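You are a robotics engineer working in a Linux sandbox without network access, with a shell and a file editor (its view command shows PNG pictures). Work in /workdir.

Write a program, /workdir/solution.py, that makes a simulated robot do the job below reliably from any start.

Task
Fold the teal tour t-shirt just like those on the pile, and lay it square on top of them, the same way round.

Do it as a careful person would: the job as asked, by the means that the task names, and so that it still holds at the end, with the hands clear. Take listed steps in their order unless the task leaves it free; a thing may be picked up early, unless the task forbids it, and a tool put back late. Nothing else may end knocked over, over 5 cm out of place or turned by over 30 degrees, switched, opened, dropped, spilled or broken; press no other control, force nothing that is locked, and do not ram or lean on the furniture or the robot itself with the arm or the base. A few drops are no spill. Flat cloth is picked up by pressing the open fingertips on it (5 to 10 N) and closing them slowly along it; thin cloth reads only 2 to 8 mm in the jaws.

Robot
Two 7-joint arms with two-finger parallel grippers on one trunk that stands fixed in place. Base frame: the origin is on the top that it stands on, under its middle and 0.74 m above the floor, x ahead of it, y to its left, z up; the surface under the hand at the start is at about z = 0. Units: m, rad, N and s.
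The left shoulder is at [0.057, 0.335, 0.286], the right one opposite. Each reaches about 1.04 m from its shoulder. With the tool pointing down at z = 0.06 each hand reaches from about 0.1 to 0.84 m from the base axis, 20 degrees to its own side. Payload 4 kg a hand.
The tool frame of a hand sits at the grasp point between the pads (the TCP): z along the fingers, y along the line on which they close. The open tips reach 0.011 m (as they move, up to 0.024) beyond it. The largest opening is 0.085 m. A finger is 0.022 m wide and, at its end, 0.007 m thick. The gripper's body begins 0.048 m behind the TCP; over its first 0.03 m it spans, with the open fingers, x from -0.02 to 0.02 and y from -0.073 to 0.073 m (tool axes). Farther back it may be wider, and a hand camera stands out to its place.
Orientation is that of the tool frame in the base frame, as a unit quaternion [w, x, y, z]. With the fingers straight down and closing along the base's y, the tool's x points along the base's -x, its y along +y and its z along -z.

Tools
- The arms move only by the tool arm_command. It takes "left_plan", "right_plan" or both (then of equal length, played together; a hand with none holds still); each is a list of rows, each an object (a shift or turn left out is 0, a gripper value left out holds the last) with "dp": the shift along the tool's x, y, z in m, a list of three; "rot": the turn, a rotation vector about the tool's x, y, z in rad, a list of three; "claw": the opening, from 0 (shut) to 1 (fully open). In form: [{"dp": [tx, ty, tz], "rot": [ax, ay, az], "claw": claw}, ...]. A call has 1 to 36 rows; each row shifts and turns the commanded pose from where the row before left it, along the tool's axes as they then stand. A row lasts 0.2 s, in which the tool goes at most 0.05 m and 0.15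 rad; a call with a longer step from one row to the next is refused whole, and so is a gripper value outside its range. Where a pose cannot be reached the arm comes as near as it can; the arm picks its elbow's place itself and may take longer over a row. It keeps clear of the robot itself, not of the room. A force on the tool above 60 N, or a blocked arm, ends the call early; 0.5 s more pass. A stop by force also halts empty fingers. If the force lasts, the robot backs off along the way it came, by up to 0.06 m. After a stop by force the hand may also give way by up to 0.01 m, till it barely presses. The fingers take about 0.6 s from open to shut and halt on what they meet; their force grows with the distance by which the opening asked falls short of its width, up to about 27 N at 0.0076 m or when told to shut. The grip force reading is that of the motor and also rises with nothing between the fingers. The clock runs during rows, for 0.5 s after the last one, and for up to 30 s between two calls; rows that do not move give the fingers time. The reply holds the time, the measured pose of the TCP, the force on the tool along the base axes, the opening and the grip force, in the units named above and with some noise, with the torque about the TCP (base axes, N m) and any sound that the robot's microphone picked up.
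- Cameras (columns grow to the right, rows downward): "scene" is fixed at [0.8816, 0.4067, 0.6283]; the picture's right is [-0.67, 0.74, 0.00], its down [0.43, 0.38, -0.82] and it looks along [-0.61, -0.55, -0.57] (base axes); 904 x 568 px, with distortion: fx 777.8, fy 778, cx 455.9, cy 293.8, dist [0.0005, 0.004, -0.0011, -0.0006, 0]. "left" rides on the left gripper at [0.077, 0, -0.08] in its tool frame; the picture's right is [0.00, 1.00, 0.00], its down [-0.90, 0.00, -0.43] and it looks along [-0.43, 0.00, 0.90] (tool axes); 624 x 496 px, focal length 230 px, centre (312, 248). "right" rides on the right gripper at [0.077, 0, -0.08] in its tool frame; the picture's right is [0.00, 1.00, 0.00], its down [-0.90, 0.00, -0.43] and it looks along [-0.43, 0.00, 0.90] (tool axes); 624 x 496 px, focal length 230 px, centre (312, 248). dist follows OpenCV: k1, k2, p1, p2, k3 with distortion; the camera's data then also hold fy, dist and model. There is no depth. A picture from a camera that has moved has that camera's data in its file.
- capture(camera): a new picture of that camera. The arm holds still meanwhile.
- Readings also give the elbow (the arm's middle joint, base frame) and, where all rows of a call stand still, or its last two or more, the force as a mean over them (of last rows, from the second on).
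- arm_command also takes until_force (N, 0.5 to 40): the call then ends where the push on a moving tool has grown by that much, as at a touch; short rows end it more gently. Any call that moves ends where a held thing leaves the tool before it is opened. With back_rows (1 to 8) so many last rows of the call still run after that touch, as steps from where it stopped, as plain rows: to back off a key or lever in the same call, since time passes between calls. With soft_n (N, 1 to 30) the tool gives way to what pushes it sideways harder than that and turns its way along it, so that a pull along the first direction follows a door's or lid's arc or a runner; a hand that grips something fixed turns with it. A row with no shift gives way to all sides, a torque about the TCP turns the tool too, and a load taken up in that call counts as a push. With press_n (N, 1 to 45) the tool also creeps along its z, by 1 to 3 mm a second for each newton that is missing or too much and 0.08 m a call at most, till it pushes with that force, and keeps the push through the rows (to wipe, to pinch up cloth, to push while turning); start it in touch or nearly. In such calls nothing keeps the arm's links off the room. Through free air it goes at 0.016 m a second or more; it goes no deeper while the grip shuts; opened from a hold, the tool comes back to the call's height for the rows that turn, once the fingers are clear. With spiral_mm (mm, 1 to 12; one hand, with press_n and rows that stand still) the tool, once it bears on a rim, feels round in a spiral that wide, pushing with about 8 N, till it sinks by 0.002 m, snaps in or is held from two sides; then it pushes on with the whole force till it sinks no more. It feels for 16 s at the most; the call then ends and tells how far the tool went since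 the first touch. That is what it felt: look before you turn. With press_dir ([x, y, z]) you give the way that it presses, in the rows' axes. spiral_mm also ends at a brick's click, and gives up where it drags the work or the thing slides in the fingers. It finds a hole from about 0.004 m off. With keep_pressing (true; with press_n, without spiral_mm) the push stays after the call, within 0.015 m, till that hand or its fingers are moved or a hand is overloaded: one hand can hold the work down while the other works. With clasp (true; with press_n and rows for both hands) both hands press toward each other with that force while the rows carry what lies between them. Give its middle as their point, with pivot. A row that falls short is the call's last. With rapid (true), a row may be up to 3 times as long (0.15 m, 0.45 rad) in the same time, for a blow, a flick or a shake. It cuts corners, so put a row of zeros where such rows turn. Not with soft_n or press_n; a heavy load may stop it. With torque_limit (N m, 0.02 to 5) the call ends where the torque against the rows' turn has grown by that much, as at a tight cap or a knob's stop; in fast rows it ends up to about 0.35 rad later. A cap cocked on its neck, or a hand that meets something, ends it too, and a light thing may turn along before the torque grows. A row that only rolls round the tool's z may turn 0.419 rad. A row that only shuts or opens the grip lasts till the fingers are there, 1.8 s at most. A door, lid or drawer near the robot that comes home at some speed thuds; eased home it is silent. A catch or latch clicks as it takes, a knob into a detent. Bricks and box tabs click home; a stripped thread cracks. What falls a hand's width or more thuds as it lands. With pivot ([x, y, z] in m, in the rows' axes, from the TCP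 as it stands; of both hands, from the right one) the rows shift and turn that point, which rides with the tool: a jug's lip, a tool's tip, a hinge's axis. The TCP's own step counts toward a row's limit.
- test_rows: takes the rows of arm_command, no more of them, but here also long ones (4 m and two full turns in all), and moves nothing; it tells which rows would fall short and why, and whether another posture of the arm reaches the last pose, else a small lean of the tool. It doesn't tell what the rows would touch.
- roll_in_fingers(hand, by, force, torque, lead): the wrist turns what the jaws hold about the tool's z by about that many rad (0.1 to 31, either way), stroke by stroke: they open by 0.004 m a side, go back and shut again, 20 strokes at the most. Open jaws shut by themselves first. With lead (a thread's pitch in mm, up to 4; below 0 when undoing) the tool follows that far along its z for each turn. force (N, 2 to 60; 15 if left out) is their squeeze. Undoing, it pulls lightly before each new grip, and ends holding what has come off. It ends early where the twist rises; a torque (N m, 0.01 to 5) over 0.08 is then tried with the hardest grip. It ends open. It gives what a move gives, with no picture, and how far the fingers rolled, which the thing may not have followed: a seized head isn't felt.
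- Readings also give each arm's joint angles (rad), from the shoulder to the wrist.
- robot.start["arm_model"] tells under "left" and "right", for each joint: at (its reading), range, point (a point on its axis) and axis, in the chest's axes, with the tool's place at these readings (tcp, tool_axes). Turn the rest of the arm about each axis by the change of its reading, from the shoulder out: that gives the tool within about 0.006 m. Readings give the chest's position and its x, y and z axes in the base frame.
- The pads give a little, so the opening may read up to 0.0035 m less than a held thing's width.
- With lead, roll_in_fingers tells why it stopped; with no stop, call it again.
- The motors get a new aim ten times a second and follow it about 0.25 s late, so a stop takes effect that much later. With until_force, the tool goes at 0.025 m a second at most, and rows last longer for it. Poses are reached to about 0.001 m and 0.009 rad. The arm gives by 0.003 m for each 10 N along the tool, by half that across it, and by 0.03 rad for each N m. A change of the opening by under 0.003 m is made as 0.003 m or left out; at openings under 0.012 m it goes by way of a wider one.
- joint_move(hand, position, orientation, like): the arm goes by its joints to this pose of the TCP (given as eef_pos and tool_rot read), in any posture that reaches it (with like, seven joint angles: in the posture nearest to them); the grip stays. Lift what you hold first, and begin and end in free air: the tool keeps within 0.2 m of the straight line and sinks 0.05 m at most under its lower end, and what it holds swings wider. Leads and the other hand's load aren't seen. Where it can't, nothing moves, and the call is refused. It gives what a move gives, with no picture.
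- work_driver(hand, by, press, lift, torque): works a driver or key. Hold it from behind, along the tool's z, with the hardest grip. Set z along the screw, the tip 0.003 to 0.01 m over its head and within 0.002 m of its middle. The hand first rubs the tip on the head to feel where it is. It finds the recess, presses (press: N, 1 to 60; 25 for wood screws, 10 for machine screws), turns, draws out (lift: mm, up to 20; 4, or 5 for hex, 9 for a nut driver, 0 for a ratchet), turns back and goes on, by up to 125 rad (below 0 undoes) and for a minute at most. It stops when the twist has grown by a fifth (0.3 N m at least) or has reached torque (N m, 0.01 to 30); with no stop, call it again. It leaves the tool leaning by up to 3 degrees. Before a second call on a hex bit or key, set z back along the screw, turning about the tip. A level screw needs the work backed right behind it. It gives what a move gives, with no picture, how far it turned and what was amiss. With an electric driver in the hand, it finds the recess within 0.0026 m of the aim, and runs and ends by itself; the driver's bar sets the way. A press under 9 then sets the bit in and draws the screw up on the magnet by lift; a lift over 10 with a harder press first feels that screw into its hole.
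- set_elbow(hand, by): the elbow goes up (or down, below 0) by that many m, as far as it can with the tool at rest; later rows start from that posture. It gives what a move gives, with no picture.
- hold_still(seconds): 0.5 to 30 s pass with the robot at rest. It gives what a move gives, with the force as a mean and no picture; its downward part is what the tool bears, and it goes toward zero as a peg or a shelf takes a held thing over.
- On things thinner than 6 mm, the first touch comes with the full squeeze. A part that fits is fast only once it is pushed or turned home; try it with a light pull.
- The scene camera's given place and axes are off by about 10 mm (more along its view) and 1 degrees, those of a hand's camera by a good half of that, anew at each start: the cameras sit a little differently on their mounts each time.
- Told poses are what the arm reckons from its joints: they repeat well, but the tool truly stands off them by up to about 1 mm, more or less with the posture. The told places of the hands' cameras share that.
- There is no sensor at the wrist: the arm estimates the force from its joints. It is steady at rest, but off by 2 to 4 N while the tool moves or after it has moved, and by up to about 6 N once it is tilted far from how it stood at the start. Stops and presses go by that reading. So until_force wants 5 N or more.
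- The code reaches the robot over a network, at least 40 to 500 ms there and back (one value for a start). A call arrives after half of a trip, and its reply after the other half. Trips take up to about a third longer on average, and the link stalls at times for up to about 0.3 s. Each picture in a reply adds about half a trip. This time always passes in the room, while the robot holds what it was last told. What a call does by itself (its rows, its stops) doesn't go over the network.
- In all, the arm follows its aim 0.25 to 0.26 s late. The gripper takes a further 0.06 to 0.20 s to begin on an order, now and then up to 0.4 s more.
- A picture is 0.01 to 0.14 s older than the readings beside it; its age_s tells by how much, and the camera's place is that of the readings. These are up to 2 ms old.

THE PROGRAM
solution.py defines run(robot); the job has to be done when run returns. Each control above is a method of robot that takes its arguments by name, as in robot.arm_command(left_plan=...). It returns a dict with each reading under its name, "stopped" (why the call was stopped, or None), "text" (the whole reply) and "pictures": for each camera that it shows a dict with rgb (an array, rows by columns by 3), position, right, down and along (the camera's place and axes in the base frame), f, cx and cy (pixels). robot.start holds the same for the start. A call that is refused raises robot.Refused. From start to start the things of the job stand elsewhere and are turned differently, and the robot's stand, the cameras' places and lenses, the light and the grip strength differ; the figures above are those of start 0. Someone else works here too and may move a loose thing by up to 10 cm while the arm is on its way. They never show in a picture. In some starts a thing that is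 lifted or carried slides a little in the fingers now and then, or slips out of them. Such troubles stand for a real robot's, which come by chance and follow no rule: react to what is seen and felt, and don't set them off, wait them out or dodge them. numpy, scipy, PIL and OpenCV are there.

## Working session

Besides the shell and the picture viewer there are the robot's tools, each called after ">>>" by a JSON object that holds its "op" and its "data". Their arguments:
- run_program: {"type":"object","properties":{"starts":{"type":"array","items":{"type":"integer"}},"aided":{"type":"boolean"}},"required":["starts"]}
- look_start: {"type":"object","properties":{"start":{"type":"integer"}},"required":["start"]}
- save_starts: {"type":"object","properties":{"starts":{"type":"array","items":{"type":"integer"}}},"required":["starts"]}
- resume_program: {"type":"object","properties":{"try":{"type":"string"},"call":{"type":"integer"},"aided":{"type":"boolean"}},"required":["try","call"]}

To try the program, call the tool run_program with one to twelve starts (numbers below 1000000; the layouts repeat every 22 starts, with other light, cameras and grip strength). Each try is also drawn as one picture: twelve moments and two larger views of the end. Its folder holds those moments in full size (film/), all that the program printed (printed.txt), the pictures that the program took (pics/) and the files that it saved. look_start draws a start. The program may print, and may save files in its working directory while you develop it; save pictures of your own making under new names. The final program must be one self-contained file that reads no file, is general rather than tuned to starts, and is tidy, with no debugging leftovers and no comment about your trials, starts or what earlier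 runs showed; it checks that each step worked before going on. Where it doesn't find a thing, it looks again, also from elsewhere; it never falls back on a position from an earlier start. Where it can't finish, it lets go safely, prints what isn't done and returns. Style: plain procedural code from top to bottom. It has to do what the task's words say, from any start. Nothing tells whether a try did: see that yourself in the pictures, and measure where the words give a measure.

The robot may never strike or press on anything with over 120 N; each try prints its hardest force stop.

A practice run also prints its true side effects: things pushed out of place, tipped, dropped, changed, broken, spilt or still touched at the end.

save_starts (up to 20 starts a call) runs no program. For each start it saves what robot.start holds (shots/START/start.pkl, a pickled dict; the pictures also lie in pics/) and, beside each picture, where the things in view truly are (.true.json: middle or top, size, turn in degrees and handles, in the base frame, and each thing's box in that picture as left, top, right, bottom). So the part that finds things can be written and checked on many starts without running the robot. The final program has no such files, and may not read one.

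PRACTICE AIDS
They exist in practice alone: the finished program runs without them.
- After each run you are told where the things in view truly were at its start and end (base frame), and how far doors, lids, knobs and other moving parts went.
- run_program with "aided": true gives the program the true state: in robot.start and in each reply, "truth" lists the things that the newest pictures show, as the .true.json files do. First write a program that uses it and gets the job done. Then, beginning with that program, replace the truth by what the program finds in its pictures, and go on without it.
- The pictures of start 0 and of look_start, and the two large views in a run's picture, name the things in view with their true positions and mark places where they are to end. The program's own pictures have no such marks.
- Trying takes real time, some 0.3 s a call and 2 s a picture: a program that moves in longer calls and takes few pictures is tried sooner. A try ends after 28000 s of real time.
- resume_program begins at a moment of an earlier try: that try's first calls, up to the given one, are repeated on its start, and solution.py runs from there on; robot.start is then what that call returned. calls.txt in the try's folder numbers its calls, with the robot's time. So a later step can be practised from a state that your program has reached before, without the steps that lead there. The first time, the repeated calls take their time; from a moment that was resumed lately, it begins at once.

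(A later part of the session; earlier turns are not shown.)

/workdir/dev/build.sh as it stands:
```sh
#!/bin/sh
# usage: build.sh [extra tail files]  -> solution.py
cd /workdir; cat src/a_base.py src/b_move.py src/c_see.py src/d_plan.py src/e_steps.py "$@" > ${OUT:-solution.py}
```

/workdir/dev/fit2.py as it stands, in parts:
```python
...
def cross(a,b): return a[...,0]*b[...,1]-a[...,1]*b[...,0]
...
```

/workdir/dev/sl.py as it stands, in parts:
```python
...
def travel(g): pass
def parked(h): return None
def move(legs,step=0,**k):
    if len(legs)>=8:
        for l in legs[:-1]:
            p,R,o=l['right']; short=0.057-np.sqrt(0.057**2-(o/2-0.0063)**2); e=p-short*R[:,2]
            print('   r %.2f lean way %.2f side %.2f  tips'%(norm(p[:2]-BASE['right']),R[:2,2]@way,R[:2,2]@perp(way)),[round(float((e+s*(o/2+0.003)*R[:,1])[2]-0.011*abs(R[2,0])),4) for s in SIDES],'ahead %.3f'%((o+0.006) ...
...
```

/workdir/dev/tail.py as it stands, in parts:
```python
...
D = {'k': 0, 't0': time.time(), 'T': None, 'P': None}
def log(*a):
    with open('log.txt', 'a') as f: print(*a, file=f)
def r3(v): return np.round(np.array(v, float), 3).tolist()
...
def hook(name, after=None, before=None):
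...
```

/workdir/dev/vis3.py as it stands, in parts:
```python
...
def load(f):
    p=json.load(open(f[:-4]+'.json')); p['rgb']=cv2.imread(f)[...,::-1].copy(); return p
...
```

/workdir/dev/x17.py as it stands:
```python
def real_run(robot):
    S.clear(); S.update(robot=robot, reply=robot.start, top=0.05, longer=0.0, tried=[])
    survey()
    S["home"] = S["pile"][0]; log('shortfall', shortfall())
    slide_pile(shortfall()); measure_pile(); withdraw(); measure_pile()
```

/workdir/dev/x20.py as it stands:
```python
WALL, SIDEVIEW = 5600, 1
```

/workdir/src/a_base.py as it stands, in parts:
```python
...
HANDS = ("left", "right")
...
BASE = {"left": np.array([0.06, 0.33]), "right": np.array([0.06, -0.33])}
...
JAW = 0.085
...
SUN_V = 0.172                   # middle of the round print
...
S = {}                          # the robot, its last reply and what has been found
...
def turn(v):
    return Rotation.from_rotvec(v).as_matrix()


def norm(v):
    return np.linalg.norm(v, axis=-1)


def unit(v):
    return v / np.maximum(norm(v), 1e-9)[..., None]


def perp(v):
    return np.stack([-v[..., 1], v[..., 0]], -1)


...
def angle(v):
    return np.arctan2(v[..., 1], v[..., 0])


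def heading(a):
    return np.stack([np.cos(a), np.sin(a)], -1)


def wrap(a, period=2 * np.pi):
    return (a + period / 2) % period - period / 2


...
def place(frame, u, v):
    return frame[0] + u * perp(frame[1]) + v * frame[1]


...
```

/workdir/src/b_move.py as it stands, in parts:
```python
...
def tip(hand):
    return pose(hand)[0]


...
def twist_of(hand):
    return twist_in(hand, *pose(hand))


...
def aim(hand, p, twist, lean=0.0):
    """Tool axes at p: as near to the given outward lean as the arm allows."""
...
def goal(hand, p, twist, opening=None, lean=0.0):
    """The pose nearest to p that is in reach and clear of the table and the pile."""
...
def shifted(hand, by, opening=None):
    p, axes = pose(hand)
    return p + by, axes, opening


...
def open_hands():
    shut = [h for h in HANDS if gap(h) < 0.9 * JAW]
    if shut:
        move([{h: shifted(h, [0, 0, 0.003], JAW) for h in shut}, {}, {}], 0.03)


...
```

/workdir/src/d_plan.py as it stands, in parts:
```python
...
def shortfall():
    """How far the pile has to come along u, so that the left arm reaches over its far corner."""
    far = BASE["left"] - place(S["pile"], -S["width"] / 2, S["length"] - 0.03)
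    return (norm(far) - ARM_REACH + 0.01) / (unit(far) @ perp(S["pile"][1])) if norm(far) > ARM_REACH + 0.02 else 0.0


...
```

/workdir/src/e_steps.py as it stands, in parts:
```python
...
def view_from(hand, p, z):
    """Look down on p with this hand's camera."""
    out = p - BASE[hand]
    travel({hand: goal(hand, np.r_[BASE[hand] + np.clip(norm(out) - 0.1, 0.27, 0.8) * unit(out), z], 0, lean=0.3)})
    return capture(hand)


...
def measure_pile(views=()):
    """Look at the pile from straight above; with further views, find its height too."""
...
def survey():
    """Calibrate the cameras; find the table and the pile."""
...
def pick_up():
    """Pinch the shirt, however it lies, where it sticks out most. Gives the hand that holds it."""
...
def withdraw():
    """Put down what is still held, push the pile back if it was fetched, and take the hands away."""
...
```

```bash
cd /workdir; grep -n "getcwd\|def variant" -A3 dev/x1[89].py dev/x20.py | head -20; grep -n "def variant" -A6 dev/x17.py | head
```

```text
dev/x18.py:2:def variant(robot):
dev/x18.py-3-    k = int(round(1e4 * robot.start['left_eef_pos'][2] + 1e4 * robot.start['right_eef_pos'][0])) % 2
dev/x18.py-4-    globals()['WIDE_PINCH'] = (0.055, 0.07)[k]; log('  VARIANT', WIDE_PINCH)
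```

```bash
cd /workdir; for s in 21 43 329 65 87 109 131 153 175 197 20 42 86 108 130 15 37 103 125 17; do f=$(ls runs/*_start$s/pics/000_scene.json shots/$s/pics/000_scene.json 2>/dev/null | head -1); echo -n "$s $f "; [ -n "$f" ] && python -c "
import json;d=json.load(open('$f'));print(d['position'])" || echo; done
```

```text
21 runs/005_start21/pics/000_scene.json [0.6924, -0.8242, 0.7332]
43 runs/007_start43/pics/000_scene.json [0.0092, -0.6789, 0.622]
329 runs/021_start329/pics/000_scene.json [0.8362, 0.0833, 0.7238]
65 runs/007_start65/pics/000_scene.json [0.9463, -0.0027, 0.7551]
87 runs/007_start87/pics/000_scene.json [0.9639, -0.061, 0.6821]
109 runs/007_start109/pics/000_scene.json [1.2625, -0.1956, 0.9516]
131 runs/007_start131/pics/000_scene.json [0.9462, -0.3761, 0.7829]
153 runs/007_start153/pics/000_scene.json [1.1002, -0.4363, 0.5822]
175 runs/007_start175/pics/000_scene.json [0.9063, 0.1234, 0.6262]
197 runs/007_start197/pics/000_scene.json [1.0212, 0.0503, 0.6671]
20 runs/005_start20/pics/000_scene.json [0.8459, -0.4377, 0.6611]
42 runs/011_start42/pics/000_scene.json [0.9685, -0.5349, 0.5848]
86 runs/016_start86/pics/000_scene.json [1.0457, -0.1142, 0.5563]
108 runs/018_start108/pics/000_scene.json [0.3051, -0.8578, 0.5864]
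130 runs/020_start130/pics/000_scene.json [0.9903, -0.1967, 0.6793]
15 runs/005_start15/pics/000_scene.json [0.6902, -0.6194, 0.7169]
37 runs/011_start37/pics/000_scene.json [0.9341, -0.5168, 0.5423]
103 runs/018_start103/pics/000_scene.json [0.8906, -0.4715, 0.7377]
125 runs/020_start125/pics/000_scene.json [0.8318, -0.4717, 0.7696]
17 runs/017_start17/pics/000_scene.json [0.9102, -0.5825, 0.5628]
```

```bash
cd /workdir; cat > dev/x23.py <<'EOF'
WALL, SIDEVIEW, STACKS = 2500, 0, 4
VS = {0.6924: ('const', JAW, 0.005), 0.0092: ('const', 0.03, 0.005), 0.8362: ('lean', JAW, 0.005), 0.9463: ('staged', JAW, 0.005), 0.9639: ('const', 0.05, 0.002), 1.2625: ('vary', 0.04, 0.002),
      0.8459: ('const', JAW, 0.005), 0.9685: ('const', 0.02, 0.003), 1.0457: ('const', JAW, 0.002), 0.6902: ('const', JAW, 0.003), 0.9341: ('const', 0.05, 0.003), 0.9102: ('const', 0.03, 0.003)}
def variant(robot):
    D['v'] = VS[min(VS, key=lambda k: abs(k - robot.start['pictures']['scene']['position'][0]))]; log('  VARIANT', D['v'])
def slide_pile(middle, down):
    mode, opening, clearance = D['v']
    pile, start = S["pile"], place(S["pile"], 0, S["length"] / 2)
    side = np.sign((middle - start) @ perp(pile[1]))
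    short = 0.057 - np.sqrt(0.057 ** 2 - (opening / 2 - 0.0063) ** 2)

    def point(share, back=0.0):
        along = unit(pile[1] + share * (down - pile[1]))
        way = side * perp(along)
        return start + share * (middle - start) + 0.008 * along - (S["width"] / 2 + 0.018 + back) * way, way

    far = max((0, 1), key=lambda s: norm(point(s)[0] - BASE["right"]))
    def at(share, back=0.0, up=0.0, ref=None):
        p, way = point(share, back)
        q, w = point(share if mode == 'vary' else far if ref is None else ref, back if share == far else 0)
        out = unit(q - BASE["right"])
        z = turn(np.r_[0.3 * (w @ perp(out)) * out, 0]) @ aim("right", np.r_[q, 0], 0, 0.3 * (w @ out))[:, 2]
        if mode == 'lean' and side > 0: z = unit(z - 0.12 * np.r_[perp(w), 0])
        z = turn([0, 0, wrap(angle(way) - angle(w))]) @ z
        x = unit(np.cross(np.r_[perp(way), 0], z))
        y = np.cross(z, x)
        return np.r_[p, up + clearance + short * z[2] + (opening / 2 + 0.0035) * abs(y[2]) + 0.011 * abs(x[2])], np.c_[x, y, z], opening

    def clear(share):
        return 0.03 + 0.1 * max(0, -side * at(share, 0.05)[1][:2, 2] @ perp(pile[1]))

    travel({"left": parked("left"), "right": at(0, clear(0), S["top"] + 0.12)})
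    move([{"right": at(0, clear(0), up)} for up in (S["top"] + 0.12, S["top"], 0)], 0.025)
    ref = None
    for a in (0, 0.25, 0.5, 0.75):
        if mode == 'staged' and a == 0.5 and side > 0:
            ref = 0.5; move([{"right": at(a, 0.03)}, {"right": at(a, 0.03, ref=ref)}], 0.015)
        move([{"right": at(share, ref=ref)} for share in np.linspace(a, a + 0.25, 3)] + [{}], 0.015)
        log('   WANT', r3(at(a + 0.25, ref=ref)[0]))
    S["pile"] = (middle - S["length"] / 2 * down, down)
    move([{"right": at(1, clear(1), up, ref)} for up in (0.002, S["top"] + 0.12)], 0.03)
    move([{"right": shifted("right", [0, 0, 0], JAW)}, {}], 0.03)
hook('slide_pile', lambda r, m, d: (log('  SLID', r3(m), '%.1f' % (np.degrees(angle(d)) + 90)), view_from('right', place(S['pile'], 0, SUN_V), 0.45), log('  LAYERS', D.get('layers'))), lambda *a: log('== slide', D.get('layers')))
def real_run(robot):
    S.clear(); S.update(robot=robot, reply=robot.start, top=0.05, longer=0.017, stacked=0, tried=[], awkward=[])
    survey()
    try:
        hand = pick_up()
        move([{hand: goal(hand, np.r_[p, z], twist_of(hand))} for p, z in ((tip(hand)[:2], 0.65), ([0.33, 0.12], 0.65), ([0.3, 0.12], 0.1))], 0.1)
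    except Mishap: pass
    open_hands(); travel({h: parked(h) for h in HANDS})
    if shortfall():
        S.setdefault("home", (place(S["pile"], 0, S["length"] / 2), S["pile"][1]))
        slide_pile(place(S["pile"], shortfall(), S["length"] / 2), heading(angle(S["pile"][1]) + 0.08))
        measure_pile()
    withdraw()
EOF
dev/build.sh dev/tail.py dev/x23.py; cat dev/mock7.py | head -20; python dev/mock7.py x23 21 2>&1 | tail -5
```

```text
# runs the dev tail + an experiment file on the kinematic mock, to catch errors:  mock7.py x16 layout
import sys,os
x,lay_no=sys.argv[1],int(sys.argv[2]); src=open('/workdir/dev/mock6.py').read(); exec(src[:src.index('for i in (list(map')])
os.makedirs('/tmp/m',exist_ok=True); os.chdir('/tmp/m'); open('log.txt','w').close()
img=np.ones(GRID.shape[:2]+(3,),np.float32)*100; from_above=lambda *a:img; materials=lambda *a:(off_pile(GRID)<0,GRID[...,0]>9); find_prints=lambda ink:[S['pile']]
exec(open('/workdir/dev/tail.py').read()); exec(open('/workdir/dev/%s.py'%x).read())
w=W[lay_no]; m=M(lay_no); m.start['time']=0; st.update(state='heap',n=0); D['T']=dict(w['heap'],lies_open=0.1); run(m)
print(''.join(l for l in open('log.txt') if not l.startswith('     Q') and not l[0].isdigit() and 'SAVE' not in l)[-3500:])
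   WANT [0.528, -0.474, -0.004]
   WANT [0.537, -0.552, -0.004]
  SLID [0.539, -0.707] 94.0
  LAYERS [([0.536, -0.707, 0.049], 94.0), ([0.527, -0.709, 0.029], 95.0), ([0.521, -0.712, 0.009], 93.0), ([0.536, -0.707, 0.049], 94.0), ([0.527, -0.709, 0.029], 95.0), ([0.521, -0.712, 0.009], 93.0), ([0.536, -0.707, 0.049], 94.0), ([0.527, -0.709, 0.029], 95.0), ([0.521, -0.712, 0.009], 93.0)]
```

>>> {"op": "run_program", "data": {"starts": [21,43,329,65,87,109,20,42,86,15,37,17], "aided": true}}

```text
start 21: the program ran to its end; ended at 157 s after 66 calls; force stops 0; side effects: none; picture: runs/023_start21/film.png
truly, at the start (base frame, m): teal tour t-shirt middle [0.622, -0.396, 0.041], its own corners (two of the hem, then the upper outer ends) [[0.484, -0.358, 0.002], [0.621, -0.377, 0.001], [0.539, -0.476, 0.003], [0.549, -0.32, 0.001]], the middle of its top edge [0.762, -0.399, 0.009], 13% lying open; folded tour t-shirt middle [0.536, -0.707, 0.049], turned 94.0 degrees; folded tour t-shirt middle [0.527, -0.709, 0.029], turned 95.0 degrees; folded tour t-shirt middle [0.521, -0.712, 0.009], turned 93.0 degrees
truly, at the end (base frame, m): teal tour t-shirt middle [0.337, 0.115, 0.047], its own corners (two of the hem, then the upper outer ends) [[0.273, 0.082, 0.001], [0.403, 0.156, 0.001], [0.358, 0.168, 0.001], [0.228, 0.119, 0.026]], the middle of its top edge [0.294, 0.074, 0.004], 11% lying open

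start 43: the program ran to its end; ended at 165 s after 63 calls; force stops 0; side effects: none; picture: runs/023_start43/film.png
truly, at the start (base frame, m): teal tour t-shirt middle [0.622, -0.396, 0.041], its own corners (two of the hem, then the upper outer ends) [[0.484, -0.358, 0.002], [0.621, -0.377, 0.001], [0.539, -0.476, 0.003], [0.549, -0.32, 0.001]], the middle of its top edge [0.762, -0.399, 0.009], 13% lying open; folded tour t-shirt middle [0.536, -0.707, 0.049], turned 94.0 degrees; folded tour t-shirt middle [0.527, -0.709, 0.029], turned 95.0 degrees; folded tour t-shirt middle [0.521, -0.712, 0.009], turned 93.0 degrees
truly, at the end (base frame, m): teal tour t-shirt middle [0.325, 0.118, 0.045], its own corners (two of the hem, then the upper outer ends) [[0.267, 0.053, 0.001], [0.418, 0.19, 0.002], [0.361, 0.174, 0.001], [0.219, 0.134, 0.075]], the middle of its top edge [0.312, 0.13, 0.001], 12% lying open

start 329: the program ran to its end; ended at 173 s after 65 calls; force stops 0; side effects: none; picture: runs/023_start329/film.png
truly, at the start (base frame, m): teal tour t-shirt middle [0.622, -0.396, 0.041], its own corners (two of the hem, then the upper outer ends) [[0.484, -0.358, 0.002], [0.621, -0.378, 0.001], [0.539, -0.476, 0.003], [0.549, -0.32, 0.001]], the middle of its top edge [0.762, -0.399, 0.009], 13% lying open; folded tour t-shirt middle [0.536, -0.708, 0.049], turned 94.0 degrees; folded tour t-shirt middle [0.527, -0.709, 0.029], turned 95.0 degrees; folded tour t-shirt middle [0.521, -0.712, 0.009], turned 93.0 degrees
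truly, at the end (base frame, m): teal tour t-shirt middle [0.538, -0.477, 0.024], its own corners (two of the hem, then the upper outer ends) [[0.41, -0.533, 0.001], [0.524, -0.477, 0.002], [0.527, -0.587, 0.01], [0.349, -0.34, 0.001]], the middle of its top edge [0.658, -0.365, 0.004], 24% lying open

start 65: the program ran to its end; ended at 164 s after 65 calls; force stops 0; side effects: none; picture: runs/023_start65/film.png
truly, at the start (base frame, m): teal tour t-shirt middle [0.622, -0.396, 0.041], its own corners (two of the hem, then the upper outer ends) [[0.484, -0.358, 0.002], [0.621, -0.377, 0.001], [0.539, -0.476, 0.003], [0.549, -0.32, 0.001]], the middle of its top edge [0.762, -0.399, 0.009], 13% lying open; folded tour t-shirt middle [0.536, -0.707, 0.049], turned 94.0 degrees; folded tour t-shirt middle [0.527, -0.709, 0.029], turned 95.0 degrees; folded tour t-shirt middle [0.521, -0.712, 0.009], turned 93.0 degrees
truly, at the end (base frame, m): teal tour t-shirt middle [0.322, 0.118, 0.044], its own corners (two of the hem, then the upper outer ends) [[0.267, 0.066, 0.002], [0.359, 0.156, 0.001], [0.305, 0.14, 0.001], [0.234, 0.071, 0.029]], the middle of its top edge [0.286, 0.103, 0.01], 12% lying open

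start 87: the program ran to its end; ended at 114 s after 43 calls; force stops 0; side effects: w pile was pushed out of place; w pile is still touched; picture: runs/023_start87/film.png
truly, at the start (base frame, m): teal tour t-shirt middle [0.622, -0.396, 0.041], its own corners (two of the hem, then the upper outer ends) [[0.484, -0.358, 0.002], [0.621, -0.378, 0.001], [0.539, -0.476, 0.003], [0.549, -0.32, 0.001]], the middle of its top edge [0.762, -0.399, 0.009], 13% lying open; folded tour t-shirt middle [0.536, -0.708, 0.049], turned 94.0 degrees; folded tour t-shirt middle [0.527, -0.709, 0.029], turned 95.0 degrees; folded tour t-shirt middle [0.521, -0.712, 0.009], turned 93.0 degrees
truly, at the end (base frame, m): teal tour t-shirt middle [0.335, 0.113, 0.047], its own corners (two of the hem, then the upper outer ends) [[0.264, 0.093, 0.002], [0.376, 0.096, 0.001], [0.328, 0.125, 0.001], [0.254, 0.077, 0.095]], the middle of its top edge [0.29, 0.112, 0.001], 12% lying open; folded tour t-shirt middle [0.503, -0.402, 0.009], turned 89.0 degrees; folded tour t-shirt middle [0.508, -0.401, 0.029], turned 92.0 degrees; folded tour t-shirt middle [0.516, -0.399, 0.049], turned 91.0 degrees
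3, in slide_pile
    move([{"right": at(share, ref=ref)} for share in np.linspace(a, a + 0.25, 3)] + [{}], 0.015)
    ~~~~^^^^^^^^^^^^^^^^^^^^^^^^^^^^^^^^^^^^^^^^^^^^^^^^^^^^^^^^^^^^^^^^^^^^^^^^^^^^^^^^^^^^^^^^
  File "solution.py", line 215, in move
    raise Mishap(stopped)
<run_path>.Mishap: stopped in row 8 (right hand): the held thing left the tool; the commanded pose is now the measured one

start 109: the program ran to its end; ended at 148 s after 63 calls; force stops 0; side effects: none; picture: runs/023_start109/film.png
truly, at the start (base frame, m): teal tour t-shirt middle [0.622, -0.396, 0.041], its own corners (two of the hem, then the upper outer ends) [[0.484, -0.358, 0.002], [0.621, -0.378, 0.001], [0.539, -0.476, 0.003], [0.549, -0.32, 0.001]], the middle of its top edge [0.762, -0.399, 0.009], 13% lying open; folded tour t-shirt middle [0.536, -0.708, 0.049], turned 94.0 degrees; folded tour t-shirt middle [0.527, -0.709, 0.029], turned 95.0 degrees; folded tour t-shirt middle [0.521, -0.712, 0.009], turned 93.0 degrees
truly, at the end (base frame, m): teal tour t-shirt middle [0.348, 0.123, 0.045], its own corners (two of the hem, then the upper outer ends) [[0.277, 0.063, 0.002], [0.431, 0.219, 0.002], [0.372, 0.206, 0.001], [0.268, 0.138, 0.053]], the middle of its top edge [0.315, 0.113, 0.015], 11% lying open

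start 20: the program ran to its end; ended at 155 s after 69 calls; force stops 0; side effects: none; picture: runs/023_start20/film.png
truly, at the start (base frame, m): teal tour t-shirt middle [0.522, -0.247, 0.041], its own corners (two of the hem, then the upper outer ends) [[0.419, -0.345, 0.002], [0.506, -0.238, 0.001], [0.549, -0.359, 0.003], [0.42, -0.27, 0.001]], the middle of its top edge [0.597, -0.128, 0.009], 13% lying open
truly, at the end (base frame, m): teal tour t-shirt middle [0.295, 0.081, 0.041], its own corners (two of the hem, then the upper outer ends) [[0.199, 0.076, 0.004], [0.281, 0.138, 0.001], [0.287, 0.076, 0.031], [0.289, 0.14, 0.006]], the middle of its top edge [0.26, 0.146, 0.03], 12% lying open

start 42: the program ran to its end; ended at 169 s after 66 calls; force stops 0; side effects: none; picture: runs/023_start42/film.png
truly, at the start (base frame, m): teal tour t-shirt middle [0.522, -0.247, 0.041], its own corners (two of the hem, then the upper outer ends) [[0.419, -0.345, 0.002], [0.506, -0.238, 0.001], [0.549, -0.359, 0.003], [0.42, -0.27, 0.001]], the middle of its top edge [0.597, -0.128, 0.009], 13% lying open; folded tour t-shirt middle [0.781, -0.448, 0.049], turned 129.0 degrees; folded tour t-shirt middle [0.766, -0.447, 0.029], turned 130.0 degrees; folded tour t-shirt middle [0.764, -0.452, 0.009], turned 127.0 degrees
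truly, at the end (base frame, m): teal tour t-shirt middle [0.298, 0.168, 0.045], its own corners (two of the hem, then the upper outer ends) [[0.349, 0.071, 0.014], [0.248, 0.286, 0.011], [0.255, 0.269, 0.003], [0.298, 0.103, 0.056]], the middle of its top edge [0.382, 0.143, 0.017], 11% lying open

start 86: the program ran to its end; ended at 148 s after 66 calls; force stops 0; side effects: none; picture: runs/023_start86/film.png
truly, at the start (base frame, m): teal tour t-shirt middle [0.522, -0.247, 0.041], its own corners (two of the hem, then the upper outer ends) [[0.419, -0.345, 0.002], [0.506, -0.238, 0.001], [0.549, -0.359, 0.003], [0.42, -0.27, 0.001]], the middle of its top edge [0.597, -0.128, 0.009], 13% lying open
truly, at the end (base frame, m): teal tour t-shirt middle [0.306, 0.174, 0.046], its own corners (two of the hem, then the upper outer ends) [[0.397, 0.094, 0.022], [0.228, 0.278, 0.002], [0.259, 0.302, 0.022], [0.29, 0.129, 0.074]], the middle of its top edge [0.286, 0.069, 0.028], 14% lying open

start 15: the program ran to its end; ended at 176 s after 63 calls; force stops 0; side effects: w tee on the floor; picture: runs/023_start15/film.png
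truly, at the start (base frame, m): teal tour t-shirt middle [0.519, -0.311, 0.041], its own corners (two of the hem, then the upper outer ends) [[0.395, -0.382, 0.002], [0.505, -0.298, 0.001], [0.518, -0.426, 0.003], [0.414, -0.309, 0.001]], the middle of its top edge [0.62, -0.214, 0.009], 13% lying open; folded tour t-shirt middle [0.638, -0.58, 0.049], turned 143.0 degrees; folded tour t-shirt middle [0.633, -0.587, 0.029], turned 144.0 degrees; folded tour t-shirt middle [0.635, -0.597, 0.009], turned 141.0 degrees
truly, at the end (base frame, m): teal tour t-shirt middle [0.416, 0.255, -0.712], its own corners (two of the hem, then the upper outer ends) [[0.386, 0.137, -0.716], [0.304, 0.291, -0.69], [0.584, 0.335, -0.727], [0.536, 0.387, -0.715]], the middle of its top edge [0.447, 0.224, -0.707], 20% lying open

start 37: the program ran to its end; ended at 158 s after 63 calls; force stops 0; side effects: w tee on the floor; picture: runs/023_start37/film.png
truly, at the start (base frame, m): teal tour t-shirt middle [0.519, -0.311, 0.041], its own corners (two of the hem, then the upper outer ends) [[0.395, -0.382, 0.002], [0.505, -0.298, 0.001], [0.518, -0.426, 0.003], [0.414, -0.309, 0.001]], the middle of its top edge [0.62, -0.214, 0.009], 13% lying open; folded tour t-shirt middle [0.638, -0.58, 0.049], turned 143.0 degrees; folded tour t-shirt middle [0.633, -0.587, 0.029], turned 144.0 degrees; folded tour t-shirt middle [0.635, -0.597, 0.009], turned 141.0 degrees
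truly, at the end (base frame, m): teal tour t-shirt middle [0.428, 0.237, -0.712], its own corners (two of the hem, then the upper outer ends) [[0.416, 0.144, -0.711], [0.334, 0.324, -0.694], [0.504, 0.255, -0.719], [0.564, 0.397, -0.713]], the middle of its top edge [0.398, 0.089, -0.714], 20% lying open

start 17: the program ran to its end; ended at 155 s after 63 calls; force stops 0; side effects: none; picture: runs/023_start17/film.png
truly, at the start (base frame, m): teal tour t-shirt middle [0.5, -0.163, 0.041], its own corners (two of the hem, then the upper outer ends) [[0.367, -0.215, 0.002], [0.489, -0.148, 0.001], [0.482, -0.277, 0.003], [0.396, -0.145, 0.001]], the middle of its top edge [0.614, -0.082, 0.009], 13% lying open; folded tour t-shirt middle [0.679, -0.409, 0.049], turned 131.0 degrees; folded tour t-shirt middle [0.666, -0.41, 0.029], turned 132.0 degrees; folded tour t-shirt middle [0.664, -0.416, 0.009], turned 130.0 degrees
truly, at the end (base frame, m): teal tour t-shirt middle [0.258, 0.114, 0.048], its own corners (two of the hem, then the upper outer ends) [[0.259, 0.078, 0.001], [0.254, 0.045, 0.002], [0.256, 0.082, 0.05], [0.342, 0.178, 0.002]], the middle of its top edge [0.308, 0.105, 0.05], 11% lying open
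```

```bash
cd /workdir; for s in 21 43 329 65 87 109 20 42 86 15 37 17; do d=runs/023_start$s; echo $s $(grep VARIANT $d/log.txt) $(grep "LAYERS" $d/log.txt | sed 's/, 0\.0[024]9\]/]/g' | cut -c9-60) $(grep SLID $d/log.txt); grep -B3 "WANT" $d/log.txt | grep "slide_pile\|WANT" | sed 's/.*| r \[.*, \(.*\)\] F/\1 F/; s/ g0.*//; s/ *WANT.*, \(.*\)\]/ w\1;/' | tr -d '\n' | cut -c1-420; echo; done
python - <<'EOF'
import cv2,glob,numpy as np,re
T=[]
for s in '21 43 329 65 109 20 42 86 15 37 17'.split():
    fs=sorted(glob.glob('runs/023_start%s/pics/*_right.png'%s)); im=np.vstack([cv2.imread(f)[20:300,170:470] for f in (fs[-3],fs[-1])]); cv2.putText(im,s,(3,20),0,0.7,(0,0,255),2); T.append(im)
T.append(T[0]*0)
cv2.imwrite('pics/t0.png',np.vstack([np.hstack(T[:6]),np.hstack(T[6:])]))
EOF
```

```text
21 VARIANT ('const', 0.085, 0.005) [([0.539, -0.393], 88.0)] [([0.541, -0.698], 97.0)] SLID [0.508, -0.4] 99.4 SLID [0.534, -0.707] 94.8
0.0 F[1, -3, 0] w0.002;0.001 F[-1, -3, 0] w0.002;0.002 F[0, -4, 2] w0.002;0.002 F[1, -4, -1] w0.002;-0.004 F[1, 1, 0] w-0.004;-0.003 F[0, 2, 0] w-0.004;-0.004 F[1, 3, 0] w-0.004;-0.004 F[0, 4, 2] w-0.004;

43 VARIANT ('const', 0.03, 0.005) [([0.525, -0.403], 93.0)] [([0.545, -0.702], 96.0)] SLID [0.508, -0.4] 99.5 SLID [0.534, -0.706] 94.9
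0.009 F[0, -4, 2] w0.008;0.01 F[0, -6, 4] w0.008;0.011 F[0, -6, 8] w0.008;0.012 F[0, -10, 11] w0.008;0.008 F[4, 5, 1] w0.008;0.008 F[3, 4, 1] w0.008;0.009 F[2, 6, 4] w0.008;0.013 F[0, 12, 14] w0.008;

329 VARIANT ('lean', 0.085, 0.005) [([0.553, -0.391], 83.0), ([0.541, -0.408], 79.0), [([0.508, -0.72], 84.0)] SLID [0.509, -0.399] 99.4 SLID [0.535, -0.706] 94.8
0.008 F[1, -4, 2] w0.007;0.009 F[-2, -4, 4] w0.007;0.009 F[0, -6, 6] w0.007;0.008 F[0, -6, 9] w0.007;-0.001 F[3, 7, 17] w-0.004;-0.001 F[2, 8, 23] w-0.004;-0.002 F[3, 10, 24] w-0.004;-0.003 F[3, 8, 22] w-0.004;

65 VARIANT ('staged', 0.085, 0.005) [([0.509, -0.403], 101.0)] [([0.541, -0.698], 96.0)] SLID [0.508, -0.4] 99.3 SLID [0.533, -0.707] 94.7
0.001 F[0, -4, 0] w0.001;0.001 F[0, -3, 2] w0.001;-0.004 F[1, -5, 2] w-0.004;-0.004 F[0, -6, 3] w-0.004;-0.003 F[-1, 6, 2] w-0.004;0.001 F[-1, 9, 13] w-0.004;0.002 F[-1, 14, 21] w-0.004;0.002 F[-3, 20, 30] w-0.004;

87 VARIANT ('const', 0.05, 0.002)
0.006 F[-1, -5, 2] w0.005;0.008 F[-1, -6, 5] w0.005;0.008 F[-1, -9, 9] w0.005;

109 VARIANT ('vary', 0.04, 0.002) [([0.508, -0.406], 100.0)] [([0.541, -0.704], 96.0)] SLID [0.508, -0.4] 99.4 SLID [0.534, -0.705] 94.8
0.006 F[0, -4, 0] w0.004;0.003 F[-1, -1, 0] w0.004;0.004 F[-1, -3, 0] w0.004;0.004 F[-2, -1, -1] w0.004;0.005 F[1, 3, 1] w0.004;0.003 F[0, 4, 1] w0.004;0.003 F[0, 3, 0] w0.004;0.005 F[-1, 4, 2] w0.004;

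20 VARIANT ('const', 0.085, 0.005) [([0.7, -0.317], 125.0), ([0.702, -0.296], 122.0), [([0.776, -0.432], 130.0)] SLID [0.668, -0.312] 134.0 SLID [0.78, -0.449] 129.4
0.015 F[1, -4, 1] w0.014;0.016 F[2, -5, 3] w0.014;0.014 F[3, -6, 4] w0.014;0.014 F[0, -5, 5] w0.014;-0.004 F[-2, 3, 1] w-0.004;-0.003 F[-1, 2, 1] w-0.004;-0.004 F[0, 2, 1] w-0.004;-0.004 F[-2, 3, 2] w-0.004;

42 VARIANT ('const', 0.02, 0.003) [([0.669, -0.297], 129.0)] [([0.774, -0.436], 129.0)] SLID [0.669, -0.31] 133.5 SLID [0.778, -0.446] 128.9
0.013 F[2, -3, 0] w0.011;0.013 F[3, -2, 1] w0.011;0.014 F[0, -5, 4] w0.011;0.014 F[3, -5, 5] w0.011;0.007 F[0, -1, 0] w0.006;0.007 F[-2, 1, 0] w0.006;0.006 F[-1, 2, 2] w0.006;0.006 F[-1, 1, 0] w0.006;

86 VARIANT ('const', 0.085, 0.002) [([0.677, -0.283], 124.0)] [([0.776, -0.436], 130.0)] SLID [0.669, -0.312] 133.8 SLID [0.781, -0.449] 129.2
0.013 F[1, -4, 4] w0.011;0.013 F[1, -4, 3] w0.011;0.013 F[2, -4, 5] w0.011;0.013 F[2, -7, 5] w0.011;-0.007 F[-2, 1, 0] w-0.007;-0.007 F[-2, 1, 0] w-0.007;-0.008 F[-3, 1, 0] w-0.007;-0.007 F[-2, 0, -1] w-0.007;

15 VARIANT ('const', 0.085, 0.003) [([0.526, -0.497], 144.0)] [([0.623, -0.57], 142.0)] SLID [0.532, -0.502] 147.9 SLID [0.636, -0.58] 143.3
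0.001 F[3, -2, 4] w-0.003;0.001 F[3, -3, 7] w-0.003;0.0 F[5, -5, 11] w-0.003;0.0 F[7, -5, 14] w-0.003;-0.006 F[-2, 1, 0] w-0.006;-0.006 F[-3, 2, 0] w-0.006;-0.005 F[-5, 1, 2] w-0.006;-0.006 F[-5, 2, 1] w-0.006;

37 VARIANT ('const', 0.05, 0.003) [([0.522, -0.499], 148.0)] [([0.625, -0.57], 144.0)] SLID [0.532, -0.504] 148.3 SLID [0.634, -0.579] 143.7
0.007 F[2, -4, 2] w0.005;0.006 F[2, -3, 3] w0.005;0.005 F[2, -3, 1] w0.005;0.005 F[2, -3, 0] w0.005;0.003 F[-1, -1, -1] w0.003;0.004 F[-2, 0, 3] w0.003;0.003 F[-3, -1, -1] w0.003;0.003 F[-3, 0, 2] w0.003;

17 VARIANT ('const', 0.03, 0.003) [([0.631, -0.359], 136.0)] [([0.677, -0.403], 133.0)] SLID [0.634, -0.36] 136.3 SLID [0.678, -0.409] 131.8
0.007 F[0, -2, 2] w0.007;0.007 F[1, 0, 3] w0.007;0.006 F[2, -1, 0] w0.007;0.007 F[2, -2, 0] w0.007;0.006 F[-2, 2, 2] w0.006;0.006 F[-2, 1, 3] w0.006;0.006 F[-2, 3, 2] w0.006;0.005 F[-4, 4, 4] w0.006;
```

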